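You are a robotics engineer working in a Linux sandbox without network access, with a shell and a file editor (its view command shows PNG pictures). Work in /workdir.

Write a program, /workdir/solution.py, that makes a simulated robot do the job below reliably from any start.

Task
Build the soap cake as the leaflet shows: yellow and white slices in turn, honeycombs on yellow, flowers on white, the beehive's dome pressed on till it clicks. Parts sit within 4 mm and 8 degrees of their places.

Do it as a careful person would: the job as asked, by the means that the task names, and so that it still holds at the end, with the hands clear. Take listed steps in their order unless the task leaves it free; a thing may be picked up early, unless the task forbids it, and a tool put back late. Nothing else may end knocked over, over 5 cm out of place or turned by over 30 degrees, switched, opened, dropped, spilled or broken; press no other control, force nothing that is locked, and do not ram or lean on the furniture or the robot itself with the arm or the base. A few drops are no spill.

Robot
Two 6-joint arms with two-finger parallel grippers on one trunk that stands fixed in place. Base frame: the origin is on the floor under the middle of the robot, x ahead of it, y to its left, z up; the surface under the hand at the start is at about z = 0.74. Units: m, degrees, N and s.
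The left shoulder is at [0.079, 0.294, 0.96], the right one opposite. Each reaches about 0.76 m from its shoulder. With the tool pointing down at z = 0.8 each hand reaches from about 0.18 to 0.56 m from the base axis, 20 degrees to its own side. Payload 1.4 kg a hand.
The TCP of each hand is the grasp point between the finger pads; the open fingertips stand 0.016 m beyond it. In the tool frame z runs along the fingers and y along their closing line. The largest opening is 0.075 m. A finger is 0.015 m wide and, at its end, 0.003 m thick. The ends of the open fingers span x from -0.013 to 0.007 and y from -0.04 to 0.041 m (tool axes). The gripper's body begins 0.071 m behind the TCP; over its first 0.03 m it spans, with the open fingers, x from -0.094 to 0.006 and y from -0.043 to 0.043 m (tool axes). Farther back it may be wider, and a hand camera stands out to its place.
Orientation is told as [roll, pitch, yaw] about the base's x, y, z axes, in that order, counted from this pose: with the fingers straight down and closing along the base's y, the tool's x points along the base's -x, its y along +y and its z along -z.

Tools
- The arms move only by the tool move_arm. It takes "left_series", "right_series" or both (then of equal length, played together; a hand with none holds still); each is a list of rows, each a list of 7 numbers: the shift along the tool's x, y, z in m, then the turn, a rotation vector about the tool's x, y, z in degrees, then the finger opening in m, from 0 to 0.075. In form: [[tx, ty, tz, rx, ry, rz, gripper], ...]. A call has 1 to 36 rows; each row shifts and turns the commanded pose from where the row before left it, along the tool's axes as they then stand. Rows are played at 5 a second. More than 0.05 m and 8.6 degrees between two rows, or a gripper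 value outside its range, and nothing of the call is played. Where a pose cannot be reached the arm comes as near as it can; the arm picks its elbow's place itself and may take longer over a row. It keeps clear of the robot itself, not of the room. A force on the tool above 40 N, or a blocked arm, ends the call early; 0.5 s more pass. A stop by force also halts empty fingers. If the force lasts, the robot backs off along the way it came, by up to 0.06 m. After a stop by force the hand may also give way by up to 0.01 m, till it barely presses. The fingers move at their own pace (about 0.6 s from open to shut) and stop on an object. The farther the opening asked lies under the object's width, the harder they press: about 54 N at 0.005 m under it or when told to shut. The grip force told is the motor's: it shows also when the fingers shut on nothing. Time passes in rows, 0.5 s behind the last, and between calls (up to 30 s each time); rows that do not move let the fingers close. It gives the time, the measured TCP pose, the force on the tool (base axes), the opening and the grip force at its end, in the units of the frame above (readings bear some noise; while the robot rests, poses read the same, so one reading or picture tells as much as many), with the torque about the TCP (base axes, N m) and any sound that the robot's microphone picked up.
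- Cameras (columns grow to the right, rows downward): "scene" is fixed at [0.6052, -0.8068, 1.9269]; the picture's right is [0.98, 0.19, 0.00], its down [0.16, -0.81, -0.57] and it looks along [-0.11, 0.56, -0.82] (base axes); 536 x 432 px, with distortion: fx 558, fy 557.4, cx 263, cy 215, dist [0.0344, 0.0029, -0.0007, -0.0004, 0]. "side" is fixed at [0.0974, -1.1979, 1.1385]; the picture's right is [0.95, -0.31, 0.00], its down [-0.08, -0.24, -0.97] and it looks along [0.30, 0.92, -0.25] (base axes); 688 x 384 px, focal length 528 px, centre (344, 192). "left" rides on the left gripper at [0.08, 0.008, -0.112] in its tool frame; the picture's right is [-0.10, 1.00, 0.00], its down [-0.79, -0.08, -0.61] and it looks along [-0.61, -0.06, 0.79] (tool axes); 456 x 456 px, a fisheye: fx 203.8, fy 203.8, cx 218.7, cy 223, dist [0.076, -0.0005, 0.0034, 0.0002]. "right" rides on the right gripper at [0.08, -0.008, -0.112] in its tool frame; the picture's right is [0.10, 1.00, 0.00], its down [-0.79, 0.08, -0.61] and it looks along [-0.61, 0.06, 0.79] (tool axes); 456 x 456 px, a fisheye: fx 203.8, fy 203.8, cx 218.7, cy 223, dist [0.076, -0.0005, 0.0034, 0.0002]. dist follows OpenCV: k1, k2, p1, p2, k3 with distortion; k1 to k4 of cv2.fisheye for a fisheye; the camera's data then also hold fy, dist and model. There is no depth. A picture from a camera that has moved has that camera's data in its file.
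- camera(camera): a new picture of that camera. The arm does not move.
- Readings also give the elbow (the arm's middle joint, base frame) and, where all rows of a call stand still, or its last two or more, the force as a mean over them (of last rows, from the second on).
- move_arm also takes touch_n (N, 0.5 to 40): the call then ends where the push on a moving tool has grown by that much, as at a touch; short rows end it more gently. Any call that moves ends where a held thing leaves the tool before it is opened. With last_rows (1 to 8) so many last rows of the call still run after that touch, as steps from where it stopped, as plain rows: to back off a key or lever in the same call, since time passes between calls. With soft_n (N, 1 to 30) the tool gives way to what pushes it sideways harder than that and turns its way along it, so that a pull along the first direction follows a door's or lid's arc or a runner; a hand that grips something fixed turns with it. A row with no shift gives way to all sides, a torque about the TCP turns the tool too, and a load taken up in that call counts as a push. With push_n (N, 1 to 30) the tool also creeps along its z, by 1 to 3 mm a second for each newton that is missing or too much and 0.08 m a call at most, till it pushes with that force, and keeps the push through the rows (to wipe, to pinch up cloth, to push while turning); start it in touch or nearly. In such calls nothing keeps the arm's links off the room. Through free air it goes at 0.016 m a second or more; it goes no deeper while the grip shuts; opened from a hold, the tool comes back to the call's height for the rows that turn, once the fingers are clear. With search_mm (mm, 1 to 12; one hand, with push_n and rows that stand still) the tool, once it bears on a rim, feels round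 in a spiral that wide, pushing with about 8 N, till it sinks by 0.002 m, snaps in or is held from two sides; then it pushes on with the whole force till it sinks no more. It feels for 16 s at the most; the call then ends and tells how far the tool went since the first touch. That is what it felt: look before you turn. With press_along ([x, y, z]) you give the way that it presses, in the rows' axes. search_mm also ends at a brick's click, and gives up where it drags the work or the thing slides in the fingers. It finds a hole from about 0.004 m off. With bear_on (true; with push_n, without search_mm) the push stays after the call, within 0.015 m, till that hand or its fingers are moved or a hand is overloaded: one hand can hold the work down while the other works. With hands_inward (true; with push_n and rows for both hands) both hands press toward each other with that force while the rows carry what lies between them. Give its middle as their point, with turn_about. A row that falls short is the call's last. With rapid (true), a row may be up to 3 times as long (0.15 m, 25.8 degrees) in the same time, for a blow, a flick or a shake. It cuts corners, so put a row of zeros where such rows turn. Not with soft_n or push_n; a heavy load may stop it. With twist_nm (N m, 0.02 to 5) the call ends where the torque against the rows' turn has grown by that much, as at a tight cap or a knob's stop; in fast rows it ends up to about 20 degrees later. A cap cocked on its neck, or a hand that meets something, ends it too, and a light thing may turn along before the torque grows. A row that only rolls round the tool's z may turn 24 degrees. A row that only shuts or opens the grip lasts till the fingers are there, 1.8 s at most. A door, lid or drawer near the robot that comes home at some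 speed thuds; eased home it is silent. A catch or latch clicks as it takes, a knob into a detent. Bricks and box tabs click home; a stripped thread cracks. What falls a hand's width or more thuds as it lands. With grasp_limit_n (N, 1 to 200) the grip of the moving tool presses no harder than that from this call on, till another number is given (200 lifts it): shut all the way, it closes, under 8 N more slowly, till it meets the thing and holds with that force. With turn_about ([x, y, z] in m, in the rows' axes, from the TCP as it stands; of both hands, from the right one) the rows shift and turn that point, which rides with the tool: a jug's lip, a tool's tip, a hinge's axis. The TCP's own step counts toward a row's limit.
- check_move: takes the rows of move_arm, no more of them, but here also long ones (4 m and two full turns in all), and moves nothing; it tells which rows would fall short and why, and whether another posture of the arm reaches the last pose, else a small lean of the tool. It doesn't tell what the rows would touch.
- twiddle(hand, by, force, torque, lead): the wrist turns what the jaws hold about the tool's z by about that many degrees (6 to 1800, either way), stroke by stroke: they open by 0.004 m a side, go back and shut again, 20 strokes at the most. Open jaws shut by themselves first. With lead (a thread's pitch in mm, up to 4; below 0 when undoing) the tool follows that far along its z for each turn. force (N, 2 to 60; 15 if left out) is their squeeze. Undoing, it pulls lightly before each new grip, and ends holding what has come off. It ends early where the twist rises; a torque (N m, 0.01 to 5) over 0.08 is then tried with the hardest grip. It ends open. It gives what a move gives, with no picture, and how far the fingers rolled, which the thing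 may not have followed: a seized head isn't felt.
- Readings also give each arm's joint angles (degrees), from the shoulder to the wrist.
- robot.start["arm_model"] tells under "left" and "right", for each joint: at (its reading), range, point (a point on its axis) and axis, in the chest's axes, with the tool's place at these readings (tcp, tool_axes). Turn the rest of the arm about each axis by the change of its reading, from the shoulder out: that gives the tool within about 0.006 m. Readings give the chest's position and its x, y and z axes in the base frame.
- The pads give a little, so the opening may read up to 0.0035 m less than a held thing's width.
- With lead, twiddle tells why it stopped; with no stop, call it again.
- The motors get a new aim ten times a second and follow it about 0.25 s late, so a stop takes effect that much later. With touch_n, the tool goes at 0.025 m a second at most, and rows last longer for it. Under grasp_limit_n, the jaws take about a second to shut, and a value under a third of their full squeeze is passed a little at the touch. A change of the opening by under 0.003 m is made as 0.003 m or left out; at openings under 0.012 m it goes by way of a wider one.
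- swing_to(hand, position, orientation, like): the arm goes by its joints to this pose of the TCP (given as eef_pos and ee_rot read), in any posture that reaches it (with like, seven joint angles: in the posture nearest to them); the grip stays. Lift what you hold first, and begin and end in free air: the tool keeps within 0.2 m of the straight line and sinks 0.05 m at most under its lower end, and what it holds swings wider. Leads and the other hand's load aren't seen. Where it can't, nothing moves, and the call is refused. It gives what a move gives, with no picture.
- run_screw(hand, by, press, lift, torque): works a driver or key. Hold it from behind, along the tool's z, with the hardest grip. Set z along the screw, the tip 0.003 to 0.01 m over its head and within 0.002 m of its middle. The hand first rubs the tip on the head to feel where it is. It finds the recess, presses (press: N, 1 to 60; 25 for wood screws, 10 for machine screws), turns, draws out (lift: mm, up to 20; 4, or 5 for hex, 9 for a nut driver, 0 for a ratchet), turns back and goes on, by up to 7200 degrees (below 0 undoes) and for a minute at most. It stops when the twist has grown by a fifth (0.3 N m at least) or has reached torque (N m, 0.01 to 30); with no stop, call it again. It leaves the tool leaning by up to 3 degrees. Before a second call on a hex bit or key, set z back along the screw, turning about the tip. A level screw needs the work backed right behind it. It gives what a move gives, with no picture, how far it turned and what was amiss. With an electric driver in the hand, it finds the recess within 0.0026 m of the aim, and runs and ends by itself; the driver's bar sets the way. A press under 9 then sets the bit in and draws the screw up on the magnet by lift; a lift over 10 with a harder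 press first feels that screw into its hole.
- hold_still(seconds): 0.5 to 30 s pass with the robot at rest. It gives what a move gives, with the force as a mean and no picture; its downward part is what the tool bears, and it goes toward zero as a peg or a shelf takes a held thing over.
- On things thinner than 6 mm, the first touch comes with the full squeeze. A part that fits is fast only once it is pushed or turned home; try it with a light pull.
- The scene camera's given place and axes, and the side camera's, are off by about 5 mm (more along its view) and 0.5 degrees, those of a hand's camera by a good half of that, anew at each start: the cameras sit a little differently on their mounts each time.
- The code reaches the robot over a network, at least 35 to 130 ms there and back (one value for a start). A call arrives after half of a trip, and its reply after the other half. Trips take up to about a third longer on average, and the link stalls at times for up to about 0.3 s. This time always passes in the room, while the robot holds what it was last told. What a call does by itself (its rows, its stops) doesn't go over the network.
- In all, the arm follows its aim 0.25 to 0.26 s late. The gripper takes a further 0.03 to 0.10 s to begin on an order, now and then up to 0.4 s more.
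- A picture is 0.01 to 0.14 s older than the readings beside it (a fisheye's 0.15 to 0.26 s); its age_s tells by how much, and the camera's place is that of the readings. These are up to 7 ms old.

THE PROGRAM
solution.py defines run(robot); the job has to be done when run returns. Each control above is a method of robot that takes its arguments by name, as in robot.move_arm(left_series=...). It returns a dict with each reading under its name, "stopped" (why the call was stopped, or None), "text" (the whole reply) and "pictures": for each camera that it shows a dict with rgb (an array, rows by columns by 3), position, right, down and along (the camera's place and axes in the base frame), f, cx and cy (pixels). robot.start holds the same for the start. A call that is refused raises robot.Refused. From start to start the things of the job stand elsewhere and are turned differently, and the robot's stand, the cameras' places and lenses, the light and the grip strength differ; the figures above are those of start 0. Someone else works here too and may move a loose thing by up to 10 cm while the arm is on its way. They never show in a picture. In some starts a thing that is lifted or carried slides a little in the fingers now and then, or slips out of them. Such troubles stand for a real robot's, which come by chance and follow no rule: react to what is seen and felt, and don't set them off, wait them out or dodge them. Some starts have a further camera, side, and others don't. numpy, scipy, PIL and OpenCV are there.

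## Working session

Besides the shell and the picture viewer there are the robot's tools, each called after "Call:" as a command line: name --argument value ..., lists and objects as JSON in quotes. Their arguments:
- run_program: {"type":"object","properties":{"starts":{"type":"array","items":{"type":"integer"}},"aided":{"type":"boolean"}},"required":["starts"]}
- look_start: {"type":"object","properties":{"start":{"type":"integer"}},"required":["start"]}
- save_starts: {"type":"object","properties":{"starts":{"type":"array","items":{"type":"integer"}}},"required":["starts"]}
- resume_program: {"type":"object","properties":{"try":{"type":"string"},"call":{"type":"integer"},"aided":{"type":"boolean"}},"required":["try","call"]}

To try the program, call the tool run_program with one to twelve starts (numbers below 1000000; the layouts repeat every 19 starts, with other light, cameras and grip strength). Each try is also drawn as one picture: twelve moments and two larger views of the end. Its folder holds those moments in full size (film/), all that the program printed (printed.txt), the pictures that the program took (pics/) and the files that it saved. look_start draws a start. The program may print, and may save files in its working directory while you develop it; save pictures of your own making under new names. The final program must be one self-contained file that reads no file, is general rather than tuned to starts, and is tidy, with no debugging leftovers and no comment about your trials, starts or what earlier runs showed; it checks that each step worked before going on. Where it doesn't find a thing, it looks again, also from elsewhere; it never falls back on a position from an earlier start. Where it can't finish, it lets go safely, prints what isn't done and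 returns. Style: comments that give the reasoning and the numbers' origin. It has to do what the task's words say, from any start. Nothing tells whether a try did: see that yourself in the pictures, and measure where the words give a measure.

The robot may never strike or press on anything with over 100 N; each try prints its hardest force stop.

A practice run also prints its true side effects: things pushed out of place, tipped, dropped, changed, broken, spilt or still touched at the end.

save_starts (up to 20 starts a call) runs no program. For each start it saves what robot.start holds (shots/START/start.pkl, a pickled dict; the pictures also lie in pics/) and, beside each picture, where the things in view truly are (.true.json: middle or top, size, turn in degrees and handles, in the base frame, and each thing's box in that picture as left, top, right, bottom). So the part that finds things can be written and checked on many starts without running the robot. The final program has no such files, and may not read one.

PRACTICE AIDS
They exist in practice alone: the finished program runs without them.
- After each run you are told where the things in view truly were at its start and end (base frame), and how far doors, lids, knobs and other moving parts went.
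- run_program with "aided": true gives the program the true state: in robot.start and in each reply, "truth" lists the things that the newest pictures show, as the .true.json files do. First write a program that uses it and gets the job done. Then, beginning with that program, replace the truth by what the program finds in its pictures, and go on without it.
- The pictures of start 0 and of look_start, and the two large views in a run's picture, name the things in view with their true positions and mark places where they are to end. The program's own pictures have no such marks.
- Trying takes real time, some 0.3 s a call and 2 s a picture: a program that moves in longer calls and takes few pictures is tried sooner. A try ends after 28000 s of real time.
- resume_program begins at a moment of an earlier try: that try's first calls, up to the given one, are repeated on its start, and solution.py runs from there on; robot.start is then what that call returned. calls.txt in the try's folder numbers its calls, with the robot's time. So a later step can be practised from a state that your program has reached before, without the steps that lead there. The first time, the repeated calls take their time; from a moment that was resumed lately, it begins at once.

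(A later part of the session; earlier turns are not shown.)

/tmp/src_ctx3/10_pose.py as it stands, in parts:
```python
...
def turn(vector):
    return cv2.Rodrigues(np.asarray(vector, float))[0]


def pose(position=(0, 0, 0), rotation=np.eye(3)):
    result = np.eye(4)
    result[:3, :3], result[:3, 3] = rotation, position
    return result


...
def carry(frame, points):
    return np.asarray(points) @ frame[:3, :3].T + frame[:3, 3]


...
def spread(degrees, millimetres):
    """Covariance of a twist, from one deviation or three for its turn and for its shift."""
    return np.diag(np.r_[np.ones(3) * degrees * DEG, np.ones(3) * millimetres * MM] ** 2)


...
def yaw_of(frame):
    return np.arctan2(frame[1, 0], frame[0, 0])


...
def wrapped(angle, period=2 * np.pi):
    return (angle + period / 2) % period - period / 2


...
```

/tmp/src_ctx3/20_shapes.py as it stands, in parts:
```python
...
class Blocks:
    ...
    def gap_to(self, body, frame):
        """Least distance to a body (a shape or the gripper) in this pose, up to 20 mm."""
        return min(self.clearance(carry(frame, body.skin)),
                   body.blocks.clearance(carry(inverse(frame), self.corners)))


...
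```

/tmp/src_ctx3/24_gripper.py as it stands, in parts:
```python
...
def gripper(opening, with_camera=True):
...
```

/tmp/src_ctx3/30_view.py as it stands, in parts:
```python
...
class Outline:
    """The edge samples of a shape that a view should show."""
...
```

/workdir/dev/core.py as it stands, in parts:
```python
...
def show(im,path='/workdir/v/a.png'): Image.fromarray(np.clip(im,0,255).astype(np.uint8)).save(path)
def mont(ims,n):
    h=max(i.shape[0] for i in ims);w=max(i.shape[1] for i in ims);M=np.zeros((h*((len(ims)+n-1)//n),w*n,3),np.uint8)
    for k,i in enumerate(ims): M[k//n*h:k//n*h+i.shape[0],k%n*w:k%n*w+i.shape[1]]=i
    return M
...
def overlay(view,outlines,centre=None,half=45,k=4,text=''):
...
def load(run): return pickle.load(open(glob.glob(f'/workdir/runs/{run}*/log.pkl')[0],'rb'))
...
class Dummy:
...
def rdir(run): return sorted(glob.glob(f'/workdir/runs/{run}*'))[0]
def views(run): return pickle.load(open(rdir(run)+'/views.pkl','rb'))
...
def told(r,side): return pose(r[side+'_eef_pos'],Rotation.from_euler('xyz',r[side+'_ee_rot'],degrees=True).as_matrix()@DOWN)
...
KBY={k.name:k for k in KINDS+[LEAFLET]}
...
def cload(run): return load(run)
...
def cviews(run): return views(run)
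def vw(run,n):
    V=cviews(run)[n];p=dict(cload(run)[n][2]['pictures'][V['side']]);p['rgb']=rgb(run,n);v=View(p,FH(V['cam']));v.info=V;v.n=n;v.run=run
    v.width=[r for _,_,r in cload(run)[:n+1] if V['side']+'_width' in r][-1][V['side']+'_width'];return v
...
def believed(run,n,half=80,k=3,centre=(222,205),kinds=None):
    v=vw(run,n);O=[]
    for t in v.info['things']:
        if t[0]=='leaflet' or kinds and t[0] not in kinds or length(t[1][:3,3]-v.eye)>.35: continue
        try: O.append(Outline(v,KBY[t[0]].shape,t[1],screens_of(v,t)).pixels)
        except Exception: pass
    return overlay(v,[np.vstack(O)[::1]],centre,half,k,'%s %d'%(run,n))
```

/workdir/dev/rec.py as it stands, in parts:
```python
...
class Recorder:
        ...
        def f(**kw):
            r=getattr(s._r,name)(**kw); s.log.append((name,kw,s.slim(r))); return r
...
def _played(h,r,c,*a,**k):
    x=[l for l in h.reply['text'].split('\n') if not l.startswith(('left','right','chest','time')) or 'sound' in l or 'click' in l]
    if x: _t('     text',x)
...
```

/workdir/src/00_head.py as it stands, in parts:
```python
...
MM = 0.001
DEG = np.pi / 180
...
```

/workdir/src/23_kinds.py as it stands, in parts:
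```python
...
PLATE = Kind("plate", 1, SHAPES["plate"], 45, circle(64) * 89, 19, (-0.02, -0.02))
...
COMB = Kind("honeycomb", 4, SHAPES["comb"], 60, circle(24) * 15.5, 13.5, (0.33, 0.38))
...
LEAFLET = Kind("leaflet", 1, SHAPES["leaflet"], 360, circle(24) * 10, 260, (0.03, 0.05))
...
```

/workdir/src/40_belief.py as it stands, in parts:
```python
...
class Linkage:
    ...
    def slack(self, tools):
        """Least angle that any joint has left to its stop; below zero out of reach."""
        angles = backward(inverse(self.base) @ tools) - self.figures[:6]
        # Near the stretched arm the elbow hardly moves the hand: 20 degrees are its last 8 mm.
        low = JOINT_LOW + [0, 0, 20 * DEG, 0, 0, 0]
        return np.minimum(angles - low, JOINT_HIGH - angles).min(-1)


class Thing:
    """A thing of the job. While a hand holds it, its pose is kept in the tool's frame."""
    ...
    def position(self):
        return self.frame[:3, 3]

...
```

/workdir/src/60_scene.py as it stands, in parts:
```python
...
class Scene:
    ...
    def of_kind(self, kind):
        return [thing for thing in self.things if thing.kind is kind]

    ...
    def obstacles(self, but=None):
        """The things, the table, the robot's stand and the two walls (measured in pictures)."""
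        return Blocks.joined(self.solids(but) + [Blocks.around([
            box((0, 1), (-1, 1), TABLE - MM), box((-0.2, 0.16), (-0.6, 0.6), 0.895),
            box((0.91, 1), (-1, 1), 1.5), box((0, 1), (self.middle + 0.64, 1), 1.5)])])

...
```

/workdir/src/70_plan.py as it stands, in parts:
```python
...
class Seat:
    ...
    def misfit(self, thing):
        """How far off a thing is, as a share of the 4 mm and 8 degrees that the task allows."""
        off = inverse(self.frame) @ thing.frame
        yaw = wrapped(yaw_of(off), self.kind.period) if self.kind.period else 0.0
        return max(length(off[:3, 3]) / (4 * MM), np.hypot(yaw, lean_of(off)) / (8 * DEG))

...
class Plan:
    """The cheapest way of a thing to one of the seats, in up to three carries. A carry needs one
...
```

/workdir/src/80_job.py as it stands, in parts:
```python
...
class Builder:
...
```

```bash
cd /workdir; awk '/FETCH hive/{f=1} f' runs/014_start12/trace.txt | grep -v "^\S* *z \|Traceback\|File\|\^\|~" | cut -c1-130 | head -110
```

```text
293 FETCH hive base [622 244 745] lean 0 left w 54 floor 44 head 4 tilt 24 slack 14
295    ground z 4.7 lean 0.4 -> z 5.3 swell 0.1%
301    fingers 0.0 -> 53.1, 58 N
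303    held True moved [-0.3 -0.0 -0.5 -1.2 0.2 -1.2]
303  DELIVER seat 8 [484 51 754] head 75 tilt 24 slack 30
305    held True moved [-0.1 0.0 0.0 0.0 -0.1 0.0]
308    held True moved [-0.0 0.0 0.2 -0.0 0.1 0.0]
313    held True moved [0.0 -0.1 0.1 0.0 0.1 -0.0]
317    held True moved [0.1 -0.0 0.1 -0.0 -0.0 0.0]
320    sunk True [-0.1 1.1 -0.4]
321    held True moved [-0.0 -0.0 -0.0 0.0 0.0 -0.0]
322    fingers 62.0 -> 62.0, 0 N
324  PLACED [0.2 -0.9 0.3] yaw -0.0 lean 1.3 trust 4
324 FETCH big ring [255 10 738] lean 1 left w 48 floor 3 head -37 tilt -7 slack 43
326    ground z -2.1 lean 0.8 -> z -0.5 swell 0.2%
332    fingers 0.0 -> 46.2, 57 N
334    held True moved [-0.9 0.7 -0.5 0.9 0.2 0.8]
334  DELIVER seat 9 [484 50 814] head 104 tilt -7 slack 21
336    held True moved [0.2 0.5 0.1 -0.1 -0.1 -0.1]
339    held True moved [0.0 0.0 -0.1 -0.0 -0.0 -0.1]
344    sunk True [-0.2 0.1 -1.0]
345    held True moved [-0.1 0.0 -0.2 0.1 -0.0 -0.1]
346    fingers 56.0 -> 56.1, 0 N
348  PLACED [-0.2 0.0 0.7] yaw -0.0 lean 2.0 trust 4
348 FETCH small ring [267 -80 739] lean 3 left w 38 floor 3 head 90 tilt -8 slack 36
350    ground z -1.0 lean 2.6 -> z -0.1 swell -0.5%
356    fingers 0.0 -> 36.6, 56 N
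358    held True moved [-1.0 2.0 -1.1 0.4 0.2 0.5]
358  DELIVER seat 10 [484 50 828] head 104 tilt -5 slack 21
360    held True moved [-0.2 0.2 -0.3 -0.0 0.2 0.1]
363    held True moved [-0.1 0.2 -0.2 -0.0 -0.0 0.0]
367    sunk True [-0.5 -0.7 -0.5]
368    held True moved [-0.0 0.2 0.1 0.1 -0.0 -0.0]
369    fingers 46.0 -> 45.5, 0 N
371  PLACED [0.0 -0.6 0.4] yaw 0.0 lean 0.1 trust 4
371 FETCH dome [638 -80 739] lean 0 right w 27 floor 3 head -3 tilt 32 slack 5
374    ground z -1.2 lean 0.2 -> z -0.6 swell 0.8%
380    fingers 0.0 -> 25.7, 57 N
382    held True moved [-0.1 6.2 0.6 -2.9 0.2 0.0]
382  DELIVER spot [240 0 740] head 32 tilt 38 slack 33
384    held True moved [-0.0 -0.2 0.2 -0.2 0.0 0.7]
387    held True moved [1.6 5.9 -1.6 0.2 -0.3 0.8]
389    sunk True [1.2 0.7 -0.1]
390    held True moved [-0.4 -1.0 1.3 -0.0 0.2 0.2]
391    fingers 34.8 -> 34.7, 0 N
393  PLACED [0.1 -0.8 -1.2] yaw 0.0 lean 1.1 trust 4
393 FETCH dome [240 -1 739] lean 1 left w 27 floor 3 head -31 tilt -7 slack 41
396    ground z -1.8 lean 0.8 -> z -0.3 swell 0.7%
402    fingers 0.0 -> 25.7, 56 N
404    held True moved [-0.2 -0.1 -0.5 -1.9 0.0 -0.1]
404  DELIVER seat 11 [485 51 842] head 105 tilt -8 slack 21
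406    held True moved [-0.3 -0.2 -0.1 -0.0 -0.0 0.1]
409    held True moved [0.1 -0.0 -0.2 0.1 -0.1 -0.0]
411    sunk True [-0.3 -0.3 -4.5]
412     press 8 miss [1.3 -2.4 1.6] [0 -0 6] w 25.7
413      text ['heard: snap']
413     press 14 miss [1.9 -2.7 4.5] [3 -1 16] w 25.7
414     press 20 miss [3.9 -3.6 8.1] [2 -0 23] w 25.7
415     press 26 miss [5.6 -4.4 13.5] [-1 0 26] w 25.7
416     press 32 miss [6.4 -4.6 16.9] [0 1 36] w 25.7
417     press 2 miss [2.8 0.1 5.8] [-1 3 16] w 25.7
418    held True moved [-0.1 0.5 -0.3 -0.3 -0.0 -0.3]
419    fingers 34.8 -> 34.7, 0 N
421  PLACED [0.7 0.6 -1.4] yaw -0.0 lean 3.9 trust 4
421 FETCH honeycomb [507 -404 740] lean 1 right w 30 floor 3 head -54 tilt 15 slack 49
424    ground z 0.0 lean 0.7 -> z -0.0 swell 0.4%
430    fingers 0.0 -> 28.4, 57 N
432    held True moved [-0.1 0.3 0.3 -0.8 0.1 -0.8]
432  DELIVER seat 16 [424 53 795] head -44 tilt 16 slack 25
434    held True moved [0.0 0.0 0.0 -0.0 -0.0 -0.0]
437    held True moved [0.1 0.1 -0.1 0.0 -0.1 0.0]
441    held True moved [0.2 0.0 0.1 0.1 -0.1 -0.1]
445    sunk True [0.1 0.2 -0.3]
446    held True moved [0.1 -0.1 0.0 0.1 -0.0 -0.1]
447    fingers 37.6 -> 37.6, 0 N
449  PLACED [-0.2 -0.7 0.8] yaw -0.3 lean 0.3 trust 4
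449 FETCH honeycomb [511 -292 746] lean 0 right w 30 floor 3 head 30 tilt 16 slack 55
451    ground z 5.9 lean 0.5 -> z 6.0 swell 0.6%
457    fingers 0.0 -> 28.4, 57 N
459    held True moved [-0.4 -0.0 -0.4 -1.4 0.1 -2.0]
459  DELIVER spot [280 0 740] head 6 tilt 16 slack 60
461    held True moved [0.2 0.0 0.1 0.0 -0.0 -0.1]
464    held True moved [0.0 -0.1 0.1 0.0 0.0 -0.1]
466    sunk True [1.0 1.1 -0.4]
467    held True moved [0.1 -0.1 0.1 0.0 0.0 -0.0]
468    fingers 37.6 -> 37.3, 0 N
470  PLACED [-1.0 -1.1 0.3] yaw 0.3 lean 0.9 trust 4
470 FETCH honeycomb [279 -1 740] lean 1 left w 30 floor 3 head -6 tilt 8 slack 60
473    ground z 0.2 lean 0.5 -> z 0.0 swell 0.6%
479    fingers 0.0 -> 28.4, 57 N
481    held True moved [-0.9 4.2 -0.2 1.4 0.1 -0.8]
481  DELIVER seat 14 [485 112 795] head -66 tilt 12 slack 33
483    held True moved [0.2 0.3 0.1 -0.0 -0.0 0.1]
486    held True moved [0.1 0.1 -0.0 0.0 -0.0 0.0]
490    held True moved [-0.1 0.0 0.0 0.0 0.0 0.0]
494    held True moved [-0.1 0.2 -0.1 0.0 0.0 0.0]
497    sunk True [-0.3 -0.3 -1.2]
498    held True moved [-0.0 0.0 -0.1 0.0 0.0 0.0]
499    fingers 37.6 -> 37.6, 0 N
501  PLACED [1.0 -0.5 1.2] yaw 0.7 lean 1.0 trust 4
501 FETCH honeycomb [234 -341 740] lean 2 right w 30 floor 3 head 89 tilt 15 slack 19
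504    ground z 0.1 lean 1.0 -> z 0.0 swell 0.6%
510    fingers 0.0 -> 28.4, 57 N
512    held True moved [0.5 0.0 -0.4 -0.7 0.0 -0.5]
512  DELIVER seat 18 [484 -8 795] head -5 tilt 16 slack 24
514    held True moved [-0.0 -0.0 -0.1 -0.0 -0.1 -0.1]
517    held True moved [-0.1 0.2 0.1 0.1 0.0 -0.2]
521    held True moved [-0.1 0.0 -0.1 0.1 0.0 -0.1]
524    sunk True [0.6 0.2 -0.9]
525    held True moved [-0.0 -0.1 0.1 0.1 0.0 -0.1]
```

```bash
cd /workdir && grep -v "^\S* *z \|Traceback\|File\|\^\|~\|held True\|fingers\|sunk True" runs/014_start0/trace.txt | cut -c1-150 | head -90; cat runs/014_start7/calls.txt | cut -c1-100
```

```text
41 FOUND 4 4421 4342 4 2 4 4 4231 4431
41 FETCH yellow slice [289 206 740] lean 0 left w 55 floor 24 head 12 tilt 0 slack 46
44    ground z 0.4 lean 0.3 -> z 0.0 swell -0.3%
52  DELIVER seat 4 [426 58 754] head -56 tilt -0 slack 32
68  PLACED [0.5 -0.2 0.6] yaw 0.3 lean 0.2 trust 4
68 FETCH yellow slice [504 315 747] lean 1 left w 55 floor 24 head 89 tilt 9 slack 32
70    ground z 6.7 lean 0.5 -> z 6.1 swell -0.4%
78  DELIVER seat 2 [486 120 754] head 24 tilt 8 slack 34
80 SETBACK the left arm stopped: stopped in row 12 (left hand): the held thing left the tool; the commanded pose is now the measured one
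86 FOUND 4 4441 4443 4 2 4 4 2311 2341
86 FETCH yellow slice [501 203 746] lean 0 left w 55 floor 24 head 32 tilt 8 slack 40
88    ground z 6.5 lean 0.1 -> z 6.0 swell -0.3%
96  DELIVER seat 2 [486 120 754] head 24 tilt 8 slack 33
116  PLACED [-1.0 0.1 1.2] yaw 0.0 lean 0.4 trust 4
116 FETCH yellow slice [620 327 746] lean 1 left w 55 floor 24 head 3 tilt 25 slack 23
118    ground z 6.1 lean 0.7 -> z 6.0 swell -0.3%
126  DELIVER seat 0 [548 60 754] head -63 tilt 24 slack 10
159  PLACED [0.4 -0.4 1.1] yaw -0.7 lean 0.4 trust 4
159 FETCH yellow slice [747 433 740] lean 1 left w 6 floor 43 head 11 tilt 57 slack 12
161    ground z 0.2 lean 0.6 -> z 0.0 swell -0.3%
169  DELIVER spot [320 -20 740] head 5 tilt 56 slack 29
171 SETBACK the left arm stopped: stopped in row 7 (left hand): the held thing left the tool; the commanded pose is now the measured one
191 FOUND 4 4441 4444 4 2 4 4 2344 4344
191 FETCH yellow slice [761 433 741] lean 1 left w 6 floor 43 head 7 tilt 57 slack 3
193    ground z -0.1 lean 0.9 -> z -0.0 swell -0.3%
201  DELIVER spot [320 -20 740] head -10 tilt 59 slack 28
212  PLACED [-0.6 -1.3 0.9] yaw 150.4 lean 1.0 trust 4
212 FETCH yellow slice [319 -21 741] lean 1 left w 55 floor 24 head -69 tilt 15 slack 49
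214    ground z 0.3 lean 0.7 -> z 0.1 swell -0.3%
222  DELIVER seat 6 [488 -3 754] head 37 tilt 15 slack 17
247  PLACED [1.2 -0.0 0.9] yaw 0.2 lean 0.5 trust 4
247 FETCH white slice [480 527 740] lean 1 left w 55 floor 31 head -11 tilt 16 slack 45
249    ground z 0.1 lean 0.6 -> z 0.0 swell -0.1%
257  DELIVER seat 5 [444 15 754] head -8 tilt 18 slack 46
273  PLACED [-1.0 -0.3 1.0] yaw -0.1 lean 0.3 trust 4
273 FETCH white slice [546 436 746] lean 0 left w 55 floor 31 head -33 tilt 16 slack 31
275    ground z 6.0 lean 0.2 -> z 6.0 swell -0.1%
283  DELIVER seat 1 [530 102 754] head -20 tilt 15 slack 27
304  PLACED [-0.8 0.0 1.0] yaw 0.2 lean 0.4 trust 4
304 FETCH white slice [417 308 746] lean 0 left w 6 floor 43 head -88 tilt -0 slack 36
306    ground z 6.0 lean 0.2 -> z 6.0 swell -0.1%
314  DELIVER seat 3 [444 101 754] head -62 tilt 1 slack 33
330  PLACED [1.1 0.8 0.7] yaw -0.2 lean 0.3 trust 4
330 FETCH white slice [642 109 740] lean 0 left w 6 floor 43 head -2 tilt 40 slack 30
332    ground z 0.3 lean 0.2 -> z 0.2 swell -0.0%
340  DELIVER spot [280 0 740] head -53 tilt 39 slack 50
351  PLACED [0.7 -1.8 0.2] yaw 88.9 lean 0.6 trust 4
351 FETCH white slice [281 -2 740] lean 1 left w 6 floor 43 head 38 tilt -8 slack 32
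353    ground z 0.5 lean 0.3 -> z 0.1 swell -0.0%
361  DELIVER seat 7 [531 15 754] head -118 tilt -8 slack 5
398  PLACED [1.4 -0.2 2.1] yaw -0.9 lean 0.3 trust 4
398 FETCH hive base [607 207 745] lean 0 left w 54 floor 44 head -3 tilt 24 slack 23
400    ground z 5.0 lean 0.2 -> z 5.3 swell 0.1%
408  DELIVER seat 8 [487 58 754] head 76 tilt 24 slack 29
425  PLACED [0.4 -0.2 0.3] yaw -0.0 lean 2.1 trust 4
425 FETCH big ring [632 -394 741] lean 1 right w 48 floor 3 head -5 tilt 25 slack 13
428    ground z 0.5 lean 0.8 -> z 0.0 swell 0.1%
436  DELIVER seat 9 [486 57 814] head -11 tilt 26 slack 22
448    sunk False [0.1 -0.4 -3.8]
463  PLACED [-1.6 0.9 0.8] yaw -0.0 lean 1.7 trust 4
463 FETCH small ring [633 -88 739] lean 1 right w 38 floor 3 head 1 tilt 33 slack 13
465    ground z -0.6 lean 1.2 -> z -0.4 swell -1.1%
473  DELIVER seat 10 [486 57 828] head 50 tilt 35 slack 23
487  PLACED [0.1 -0.9 0.3] yaw 0.0 lean 2.2 trust 4
487 FETCH dome [439 -295 745] lean 3 right w 27 floor 3 head -93 tilt 21 slack 24
489    ground z 5.0 lean 2.5 -> z 5.8 swell -0.5%
497  DELIVER seat 11 [486 57 842] head 5 tilt 25 slack 17
505     press 8 miss [-1.9 1.0 0.8] [-3 -2 5] w 25.7
506     press 14 miss [-1.7 1.4 4.0] [-4 -2 16] w 25.7
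507      text ['heard: snap']
507     press 20 miss [-0.1 3.0 7.8] [-5 -2 24] w 25.7
508     press 26 miss [2.1 4.7 14.6] [-2 1 28] w 25.7
510 SETBACK the right arm stopped: stopped in row 8 (right hand): the force on the tool passed its limit at 41 N (the readings are from after the stop
511      text ['stops so far: 1, the hardest at 41 N']
511  DELIVER spot [260 0 740] head 36 tilt 26 slack 49
512      text ['heard: pop', 'stops so far: 1, the hardest at 41 N']
514      text ['stops so far: 1, the hardest at 41 N']
515      text ['stops so far: 1, the hardest at 41 N']
517      text ['stops so far: 1, the hardest at 41 N']
518      text ['stops so far: 1, the hardest at 41 N']
520      text ['stops so far: 1, the hardest at 41 N']
521      text ['stops so far: 1, the hardest at 41 N']
522  PLACED [-0.4 -0.4 1.4] yaw 0.0 lean 0.7 trust 4
522 FETCH dome [260 -0 741] lean 1 left w 27 floor 3 head 101 tilt -7 slack 27
523      text ['stops so far: 1, the hardest at 41 N']
524      text ['stops so far: 1, the hardest at 41 N']
525    ground z -0.1 lean 1.8 -> z -0.0 swell -0.7%
526      text ['stops so far: 1, the hardest at 41 N']
527      text ['stops so far: 1, the hardest at 41 N']
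529      text ['stops so far: 1, the hardest at 41 N']
1 0.8 s swing_to
2 2.8 s move_arm
3 3.7 s swing_to
4 5.7 s move_arm
5 9.9 s move_arm
6 10.0 s camera
7 15.2 s move_arm
8 19.1 s move_arm
9 19.2 s camera
10 23.9 s move_arm
11 24.1 s camera
12 28.7 s move_arm
13 33.1 s move_arm
14 33.2 s camera
15 39.2 s move_arm
16 40.0 s swing_to
```

View /workdir/runs/014_start7/film.png

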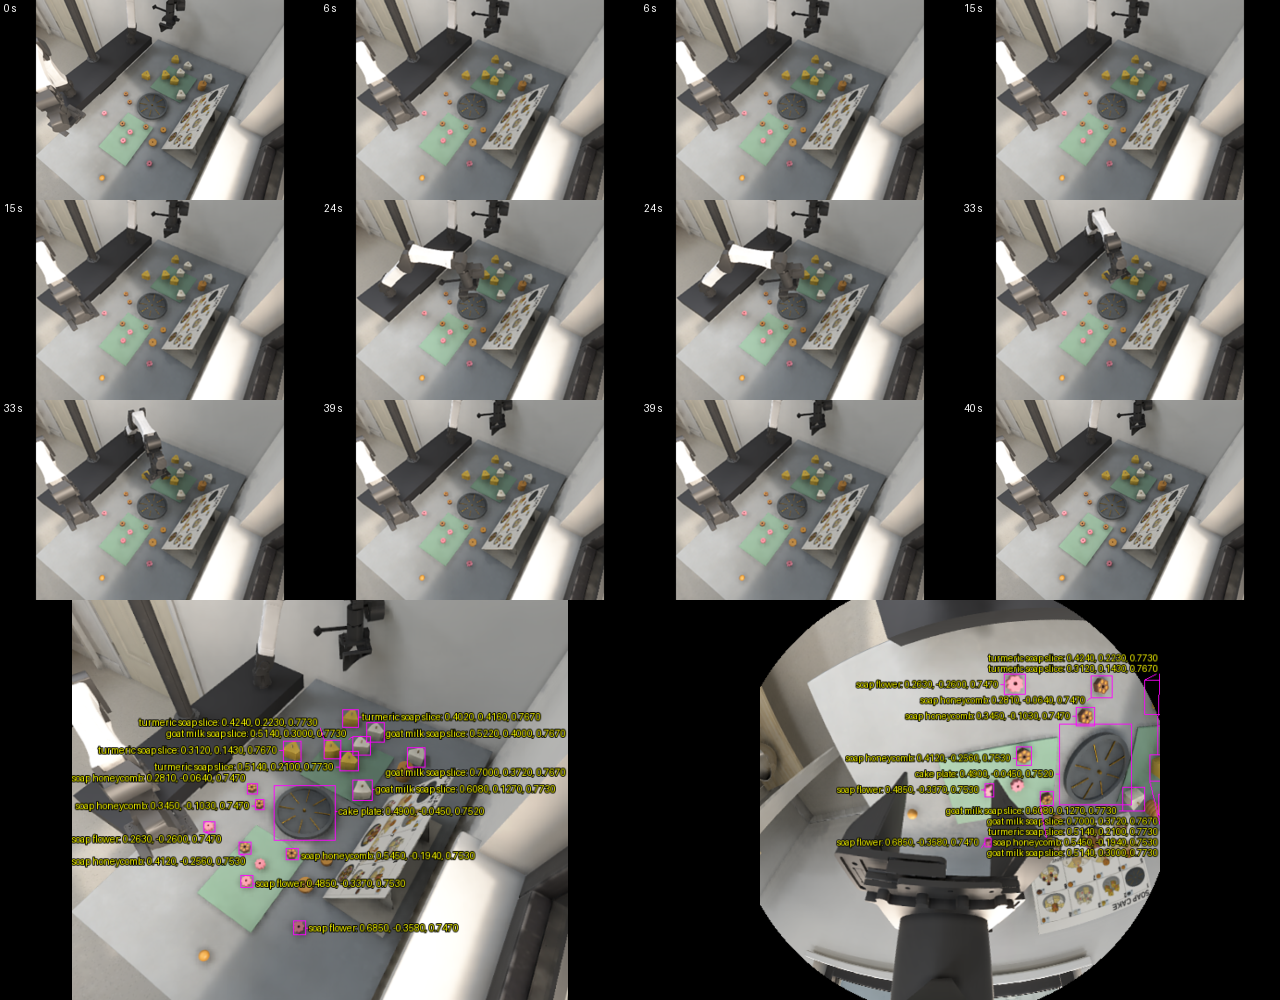

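```bash
cd /workdir/dev && python -c "
from core import *
L=load('014_start7')
for n in (13,15,16):
    r=L[n][2];print(n,len(L[n][1].get('left_series',[])),r['left_eef_pos'],r['left_ee_rot'],r['left_ft_force'],r['left_elbow'],r['left_joint angles'])
V=cviews('014_start7');print([(t[0],t[1][:3,3].round(3)) for t in V[14]['things'] if t[0] in('plate','leaflet')])
T=told(L[13][2],'left')
for i,row in enumerate(L[15][1]['left_series']):
    T=T@pose(row[:3],turn(np.array(row[3:6])*DEG));P=carry(T,gripper(75).skin)
    if i%3==1:print(i+1,T[:3,3].round(3),P[:,1].max().round(3))
im=[np.array(Image.open(f).convert('RGB')) for f in sorted(glob.glob(rdir('014_start7')+'/film/*'))[-1:]];print(im[0].shape)
show(cv2.resize(im[0],None,fx=2,fy=2,interpolation=cv2.INTER_CUBIC))
"
```

```text
13 18 [0.4703, 0.0325, 0.9329] [-0.3, -15.2, -33.4] [-0.8, 0.9, -0.2] [0.2448, 0.1799, 1.131] [33.0, 49.6, 0.0, 43.9, 71.3, 89.6, -0.4]
15 22 [0.3048, 0.4924, 0.9354] [-3.0, -3.1, 39.1] [-2.6, -3.8, -1.2] [0.1312, 0.3591, 1.2137] [-39.7, 16.0, 0.0, 96.0, 64.9, 87.0, -0.6]
16 0 [0.3047, 0.4918, 0.936] [-3.1, -3.0, 39.0] [-1.0, -0.6, -0.3] [0.1312, 0.3591, 1.2137] [-39.6, 16.0, 0.0, 96.0, 65.0, 86.9, -0.6]
[('plate', array([ 0.49, -0.04,  0.74])), ('leaflet', array([0.72, 0.05, 0.74]))]
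2 [0.47 0.05 0.93] 0.142
5 [0.5  0.15 0.93] 0.22
8 [0.49 0.26 0.93] 0.33
11 [0.46 0.37 0.93] 0.444
14 [0.4  0.45 0.93] 0.541
17 [0.32 0.5  0.93] 0.608
20 [0.29 0.51 0.93] 0.622
(400, 640, 3)
```

```bash
cd /workdir/dev && python -c "
from core import *
for d in sorted(glob.glob('../runs/01[1-4]*/views.pkl')):
    run=d.split('/')[2];V=cviews(run);n=min(n for n in V if any(t[0]=='leaflet' for t in V[n]['things']));T={t[0]:t[1] for t in V[n]['things']}
    print(run,n,T['plate'][:2,3],(T['leaflet']-T['plate'])[:3,3].round(3),round(yaw_of(T['leaflet'])/DEG,1))
ims=[]
for run,n in (('014_start7',6),('014_start7',9),('014_start7',11),('014_start7',14)):
    v=vw(run,n);t=[t for t in cviews(run)[14]['things'] if t[0]=='leaflet'][0];o=Outline(v,LEAFLET.shape,t[1],None);ims.append(overlay(v,[o],(228,228),228,1.3,str(n)))
show(mont(ims,2))
"
```

```text
011_start2 9 [ 0.5  -0.04] [ 0.22 -0.01  0.  ] -2.8Traceback (most recent call last):
  File "<string>", line 4, in <module>
    run=d.split('/')[2];V=cviews(run);n=min(n for n in V if any(t[0]=='leaflet' for t in V[n]['things']));T={t[0]:t[1] for t in V[n]['things']}
                                        ~~~^^^^^^^^^^^^^^^^^^^^^^^^^^^^^^^^^^^^^^^^^^^^^^^^^^^^^^^^^^^^^^
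ValueError: min() iterable argument is empty
```

```bash
cd /workdir/dev && python -c "
from core import *
for d in sorted(glob.glob('../runs/01[34]*/views.pkl')):
    run=d.split('/')[2];V=cviews(run);n=min(n for n in V if any(t[0]=='leaflet' for t in V[n]['things']));T={t[0]:t[1] for t in V[n]['things']}
    print(run,n,T['plate'][:2,3],(T['leaflet']-T['plate'])[:3,3].round(3),round(yaw_of(T['leaflet'])/DEG,1))
ims=[]
for run,n in (('014_start7',6),('014_start7',9),('014_start7',11),('014_start7',14)):
    v=vw(run,n);t=[t for t in cviews(run)[14]['things'] if t[0]=='leaflet'][0];o=Outline(v,LEAFLET.shape,t[1],None);ims.append(overlay(v,[o],(228,228),228,1.3,str(n)))
show(mont(ims,2))
"
```

```text
013_start12 6 [0.49 0.06] [ 0.21 -0.02 -0.  ] 0.5
013_start2 14 [ 0.49 -0.05] [ 0.22  0.02 -0.  ] 5.8
013_start3 6 [0.5  0.05] [ 0.21 -0.02 -0.  ] 0.6
014_start0 6 [0.49 0.05] [ 0.22 -0.02  0.  ] 1.4
014_start12 6 [0.49 0.06] [ 0.21 -0.02 -0.  ] 0.5
014_start7 9 [ 0.49 -0.03] [0.23 0.08 0.  ] -5.8
```

View /workdir/v/a.png

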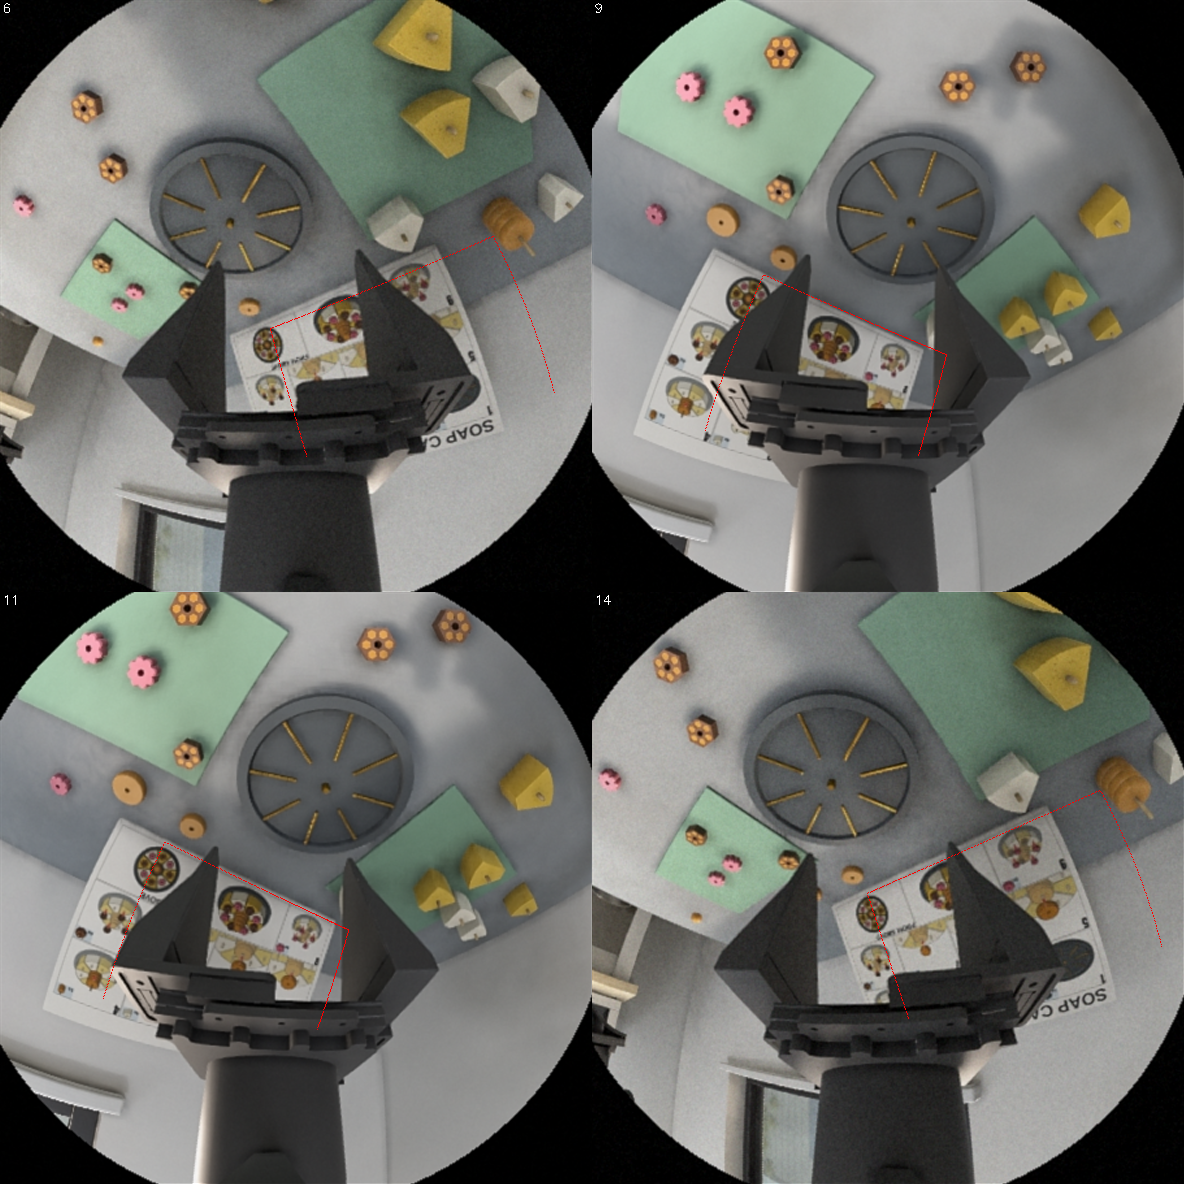

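```bash
cd /workdir; sed -i "s/ or 'sound' in l or 'click' in l\]/ and 'so far' not in l]/" dev/rec.py; awk '$1>=436 && $1<=463' runs/014_start0/trace.txt | cut -c1-110;  awk '$1>=522' runs/014_start0/trace.txt | grep -v "so far\|FOUND" | cut -c1-130 | head -50; grep -c FOUND runs/014_start0/trace.txt
```

```text
436    held True moved [-0.0 0.7 -0.1 -2.4 0.1 0.3]
436  DELIVER seat 9 [486 57 814] head -11 tilt 26 slack 22
438    held True moved [-0.0 0.1 -0.2 -0.0 0.0 0.2]
439     z 146.5 miss [-3.4 2.0 1.8] lead [-3.0 1.8 1.6] F [3 4 1]
440     z 138.5 miss [-1.5 0.9 2.7] lead [-3.9 2.3 3.2] F [6 5 0]
441    held True moved [0.1 0.0 -0.1 -0.0 -0.0 0.1]
442     z 132.6 miss [0.3 0.1 1.9] lead [-3.8 2.3 4.2] F [6 3 0]
443     z 124.6 miss [-0.7 -0.6 -0.1] lead [-4.0 2.2 4.2] F [6 5 -1]
444     z 114.0 miss [-0.7 -0.5 -1.8] lead [-4.2 2.0 4.2] F [4 4 0]
445     z 103.5 miss [-0.1 0.2 -2.3] lead [-4.2 2.1 4.2] F [4 4 -1]
446     z 100.5 miss [-0.1 -0.1 -3.1] lead [-4.2 2.1 4.2] F [3 1 0]
447     z 93.0 miss [0.3 -0.2 -4.7] lead [-4.1 2.0 4.2] F [3 1 0]
448     z 90.0 miss [0.1 -0.4 -6.8] lead [-4.1 2.0 4.2] F [-3 -3 0]
448    sunk False [0.1 -0.4 -3.8]
450    held True moved [0.0 0.3 -0.2 0.0 0.0 -0.0]
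451     z 146.5 miss [-3.2 1.6 4.7] lead [-2.9 1.5 4.2] F [5 4 1]
452     z 138.5 miss [-1.5 1.8 0.6] lead [-3.8 2.5 4.6] F [6 5 -0]
453    held True moved [-0.0 0.0 -0.2 -0.0 0.0 0.0]
454     z 132.5 miss [0.1 0.4 -0.1] lead [-3.8 2.7 4.5] F [4 4 -0]
455     z 124.5 miss [0.2 -1.2 -0.9] lead [-3.7 2.4 4.5] F [5 4 0]
456     z 114.0 miss [-0.1 -1.1 -0.4] lead [-3.7 2.0 4.5] F [5 3 0]
457     z 103.5 miss [0.0 -0.1 -2.0] lead [-3.7 2.0 4.5] F [4 4 -0]
458     z 92.9 miss [0.0 0.0 -3.7] lead [-3.7 2.0 4.5] F [2 2 0]
459     z 89.9 miss [-0.1 0.1 -5.0] lead [-3.7 2.0 4.5] F [-3 -3 0]
459    sunk True [-0.1 0.1 -2.0]
460    held True moved [0.0 0.0 -0.1 0.0 -0.1 0.0]
461    fingers 56.0 -> 55.8, 0 N
463  PLACED [-1.6 0.9 0.8] yaw -0.0 lean 1.7 trust 4
463 FETCH small ring [633 -88 739] lean 1 right w 38 floor 3 head 1 tilt 33 slack 13
522  PLACED [-0.4 -0.4 1.4] yaw 0.0 lean 0.7 trust 4
522 FETCH dome [260 -0 741] lean 1 left w 27 floor 3 head 101 tilt -7 slack 27
525    ground z -0.1 lean 1.8 -> z -0.0 swell -0.7%
526     z 50.6 miss [-2.3 -3.7 -3.8] lead [-1.6 -2.6 -2.7] F [1 -0 1]
527     z 39.6 miss [-1.2 -1.5 -0.8] lead [-2.4 -3.6 -3.2] F [-0 1 1]
529     z 22.9 miss [-1.4 0.2 0.0] lead [-3.4 -3.5 -3.2] F [0 0 1]
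530     z 18.9 miss [-0.9 0.1 -0.8] lead [-4.1 -3.4 -3.7] F [1 0 2]
531    fingers 0.0 -> 25.7, 54 N
533    held True moved [-0.3 0.0 -0.2 0.4 0.1 1.0]
533  DELIVER seat 11 [486 57 842] head 104 tilt -7 slack 22
535    held True moved [-0.1 0.0 0.1 0.0 -0.0 0.1]
536     z 147.3 miss [1.0 -1.8 -7.4] lead [0.9 -1.6 -5.4] F [-2 0 0]
537     z 139.3 miss [-1.0 -1.0 -2.0] lead [0.3 -2.2 -6.6] F [-1 1 0]
538    held True moved [-0.0 0.0 -0.2 -0.0 -0.0 0.1]
539     z 133.4 miss [-0.0 -0.3 0.7] lead [0.2 -2.3 -6.3] F [0 0 1]
540     z 125.4 miss [0.5 -0.3 -1.1] lead [0.4 -2.4 -6.3] F [2 1 6]
540    sunk True [0.5 -0.3 -4.7]
541     press 8 miss [1.4 -2.4 -3.8] [-5 2 3] w 25.7
542     press 14 miss [3.7 -4.7 -2.0] [3 -2 13] w 25.7
543     press 20 miss [5.8 -24.2 14.7] [-1 0 1] w 25.4
544     press 26 miss [9.9 -44.6 35.0] [-4 2 0] w 25.4
545     press 32 miss [12.6 -51.7 45.3] [-2 -0 17] w 25.1
546     press 2 miss [12.8 -51.5 43.3] [4 -3 3] w 25.1
547    held True moved [-0.1 -0.2 -0.2 0.1 -0.1 0.1]
548    fingers 34.8 -> 35.3, 0 N
550  PLACED [33.7 36.9 -44.5] yaw -0.0 lean 15.6 trust 4
550 FETCH dome [472 106 797] lean 16 left w 27 floor 3 head 101 tilt -1 slack 21
552    ground z 57.4 lean 15.4 -> z 57.4 swell -0.9%
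553     z 108.3 miss [-1.2 -3.0 -2.7] lead [-0.9 -2.1 -1.9] F [3 -1 1]
554     z 97.3 miss [-2.1 -2.7 -4.6] lead [-2.3 -4.0 -5.1] F [0 0 1]
556     z 80.6 miss [2.9 -1.5 -1.3] lead [-0.3 -5.0 -6.0] F [1 2 2]
557     z 76.6 miss [1.0 -0.7 0.1] lead [0.4 -5.6 -5.9] F [-4 2 1]
558    fingers 0.0 -> 25.1, 54 N
560    held True moved [-0.2 -0.1 0.7 0.3 -0.1 2.4]
560  DELIVER seat 11 [486 58 842] head 105 tilt -15 slack 24
562    held True moved [-0.0 -0.0 -0.2 -0.1 -0.0 0.2]
563     z 148.8 miss [-1.0 -4.1 -4.4] lead [-0.9 -3.7 -4.0] F [1 -1 1]
564     z 140.8 miss [-1.9 -1.4 -2.3] lead [-2.0 -4.5 -5.3] F [1 -1 1]
565    held True moved [0.1 -0.1 0.1 0.1 -0.0 0.0]
566     z 134.8 miss [1.2 0.6 2.7] lead [-1.4 -4.2 -4.0] F [3 -1 1]
567     z 149.8 miss [-2.1 1.7 3.1] lead [-1.4 -4.2 -4.0] F [-1 1 -1]
568     z 140.8 miss [0.1 1.1 -1.0] lead [-1.4 -3.6 -4.6] F [1 -1 1]
569    held True moved [-0.1 0.0 0.1 -0.0 0.0 0.0]
570     z 134.8 miss [1.4 0.7 0.5] lead [-0.7 -3.2 -4.3] F [1 -1 1]
571     z 149.8 miss [-2.1 1.8 2.5] lead [-0.7 -3.2 -4.3] F [-2 1 -1]
572     z 140.8 miss [1.4 0.8 0.8] lead [0.1 -2.8 -3.9] F [3 -0 2]
573    held True moved [-0.0 -0.0 -0.0 -0.0 0.0 0.0]
574     z 134.8 miss [-0.5 1.4 -0.8] lead [-0.1 -2.1 -4.3] F [0 1 1]
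575     z 149.8 miss [-1.0 1.6 5.7] lead [-0.1 -2.1 -4.3] F [-0 0 -2]
576     z 140.8 miss [-0.3 0.1 -0.3] lead [-0.3 -2.0 -4.5] F [3 -1 1]
11
```

```bash
cd /workdir/dev && cat >> core.py <<'EOF'
def restore(run,n):
    "Builder with the things as believed after picture n"
    b=Builder(Dummy(cload(run)[0][2]));V=cviews(run)[n]
    for t in V['things']:
        th=Thing(b.belief,KBY[t[0]],t[1].copy(),spread(1,1));th.trust=t[2];b.scene.things.append(th)
    b.plate.part=b.scene.of_kind(PLATE)[0]
    for s in b.seats:
        if s.base.part:
            c=[t for t in b.scene.of_kind(s.kind) if s.misfit(t)<1];s.part=c[0] if c else None
    return b
EOF
python -c "
from core import *
run='014_start12';b=restore(run,max(cviews(run)));seat=b.seats[12];th=[t for t in b.scene.of_kind(COMB) if t.position[2]<.76][0]
print(seat.part,th.position)
p=Plan(b.scene,th,[seat]);print(p.cost)
def table(place):
  for o,(h,hold) in enumerate(p.options):
    T=p.frames[place]@hold.tool;sl=h.slack(T)/DEG
    if sl>1: print(h.side,'head %4.0f tilt %3.0f slack %3.0f gap %.1f'%(wrapped(np.arctan2(-T[0,1],T[1,1]))/DEG,np.arcsin(T[2,0])/-DEG,sl,p.obstacles.gap_to(gripper(38),T)/MM),end=' | ')
table(1);print();print((p.costs[0]<np.inf).sum())
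# flex check
v=vw(run,418);W=cviews(run)
for n in (409,418,421):
    T={t[0]:t[1] for t in W[n]['things']};print(n,(T['dome']-T['small ring'])[:3,3]/MM,(T['small ring']-T['hive base'])[:3,3]/MM,(T['hive base']-T['plate'])[:3,3]/MM,[(f[6][0][:3],round(f[1],2),round(f[3])) for f in W[n]['fits'] if f[5] and f[4]])
show(mont([believed(run,n,60,3.5,(225,200)) for n in (404,406,409,418,421)]+[believed('014_start0',538,60,3.5,(225,200))],3))
"
```

```text
None [ 0.22 -0.24  0.74]
15.481978716306237
left head   -1 tilt  24 slack  22 gap 3.5 | left head   -1 tilt  32 slack  38 gap 3.4 | left head   -1 tilt  40 slack  51 gap 1.9 | left head   -1 tilt  48 slack  61 gap -5.8 | left head   -1 tilt  56 slack  61 gap -10.6 | left head   -1 tilt  64 slack  56 gap -10.9 | left head  -61 tilt  24 slack  19 gap 0.5 | left head  -61 tilt  32 slack  35 gap -2.6 | left head  -61 tilt  40 slack  47 gap -2.5 | left head  -61 tilt  48 slack  57 gap -1.9 | left head  -61 tilt  56 slack  54 gap -1.6 | left head  -61 tilt  64 slack  49 gap -3.6 | right head   -1 tilt  40 slack  19 gap 1.9 | right head   -1 tilt  48 slack  34 gap -5.8 | right head   -1 tilt  56 slack  44 gap -10.6 | right head   -1 tilt  64 slack  47 gap -10.9 | right head   59 tilt  32 slack   8 gap -1.0 | right head   59 tilt  40 slack  29 gap -0.5 | right head   59 tilt  48 slack  43 gap -1.1 | right head   59 tilt  56 slack  53 gap -3.4 | right head   59 tilt  64 slack  61 gap -3.7 | 
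7
409 [-0.07  0.56 33.34] [-0.13 -0.61 73.72] [ 0.24 -0.55 13.84] [('dom', np.float64(0.68), 0), ('sma', np.float64(0.65), 0), ('big', np.float64(0.74), 0), ('sli', np.float64(0.92), 0), ('sli', np.float64(0.79), 0), ('sli', np.float64(0.94), 0), ('sli', np.float64(0.92), 0), ('sli', np.float64(0.92), 0), ('sli', np.float64(0.88), 0), ('flo', np.float64(0.71), 0)]
418 [ 0.59  1.87 11.24] [-1.65 -2.15 75.06] [ 0.24 -0.56 13.84] [('dom', np.float64(0.88), 4), ('sma', np.float64(0.91), 3), ('big', np.float64(0.75), 2), ('sli', np.float64(0.9), 10), ('sli', np.float64(0.88), 5), ('sli', np.float64(0.91), 2), ('sli', np.float64(0.9), 2), ('sli', np.float64(0.9), 1), ('sli', np.float64(0.9), 1), ('flo', np.float64(0.7), 5)]
421 [ 1.01  1.63 13.33] [-1.59 -1.24 73.29] [ 0.24 -0.56 13.83] [('dom', np.float64(0.8), 7), ('sma', np.float64(0.8), 8), ('big', np.float64(0.52), 1), ('sli', np.float64(0.92), 8), ('sli', np.float64(0.92), 5), ('sli', np.float64(0.93), 1), ('sli', np.float64(0.91), 3), ('sli', np.float64(0.89), 1), ('sli', np.float64(0.84), 1), ('sli', np.float64(0.88), 0), ('flo', np.float64(0.76), 1), ('flo', np.float64(0.75), 2)]
```

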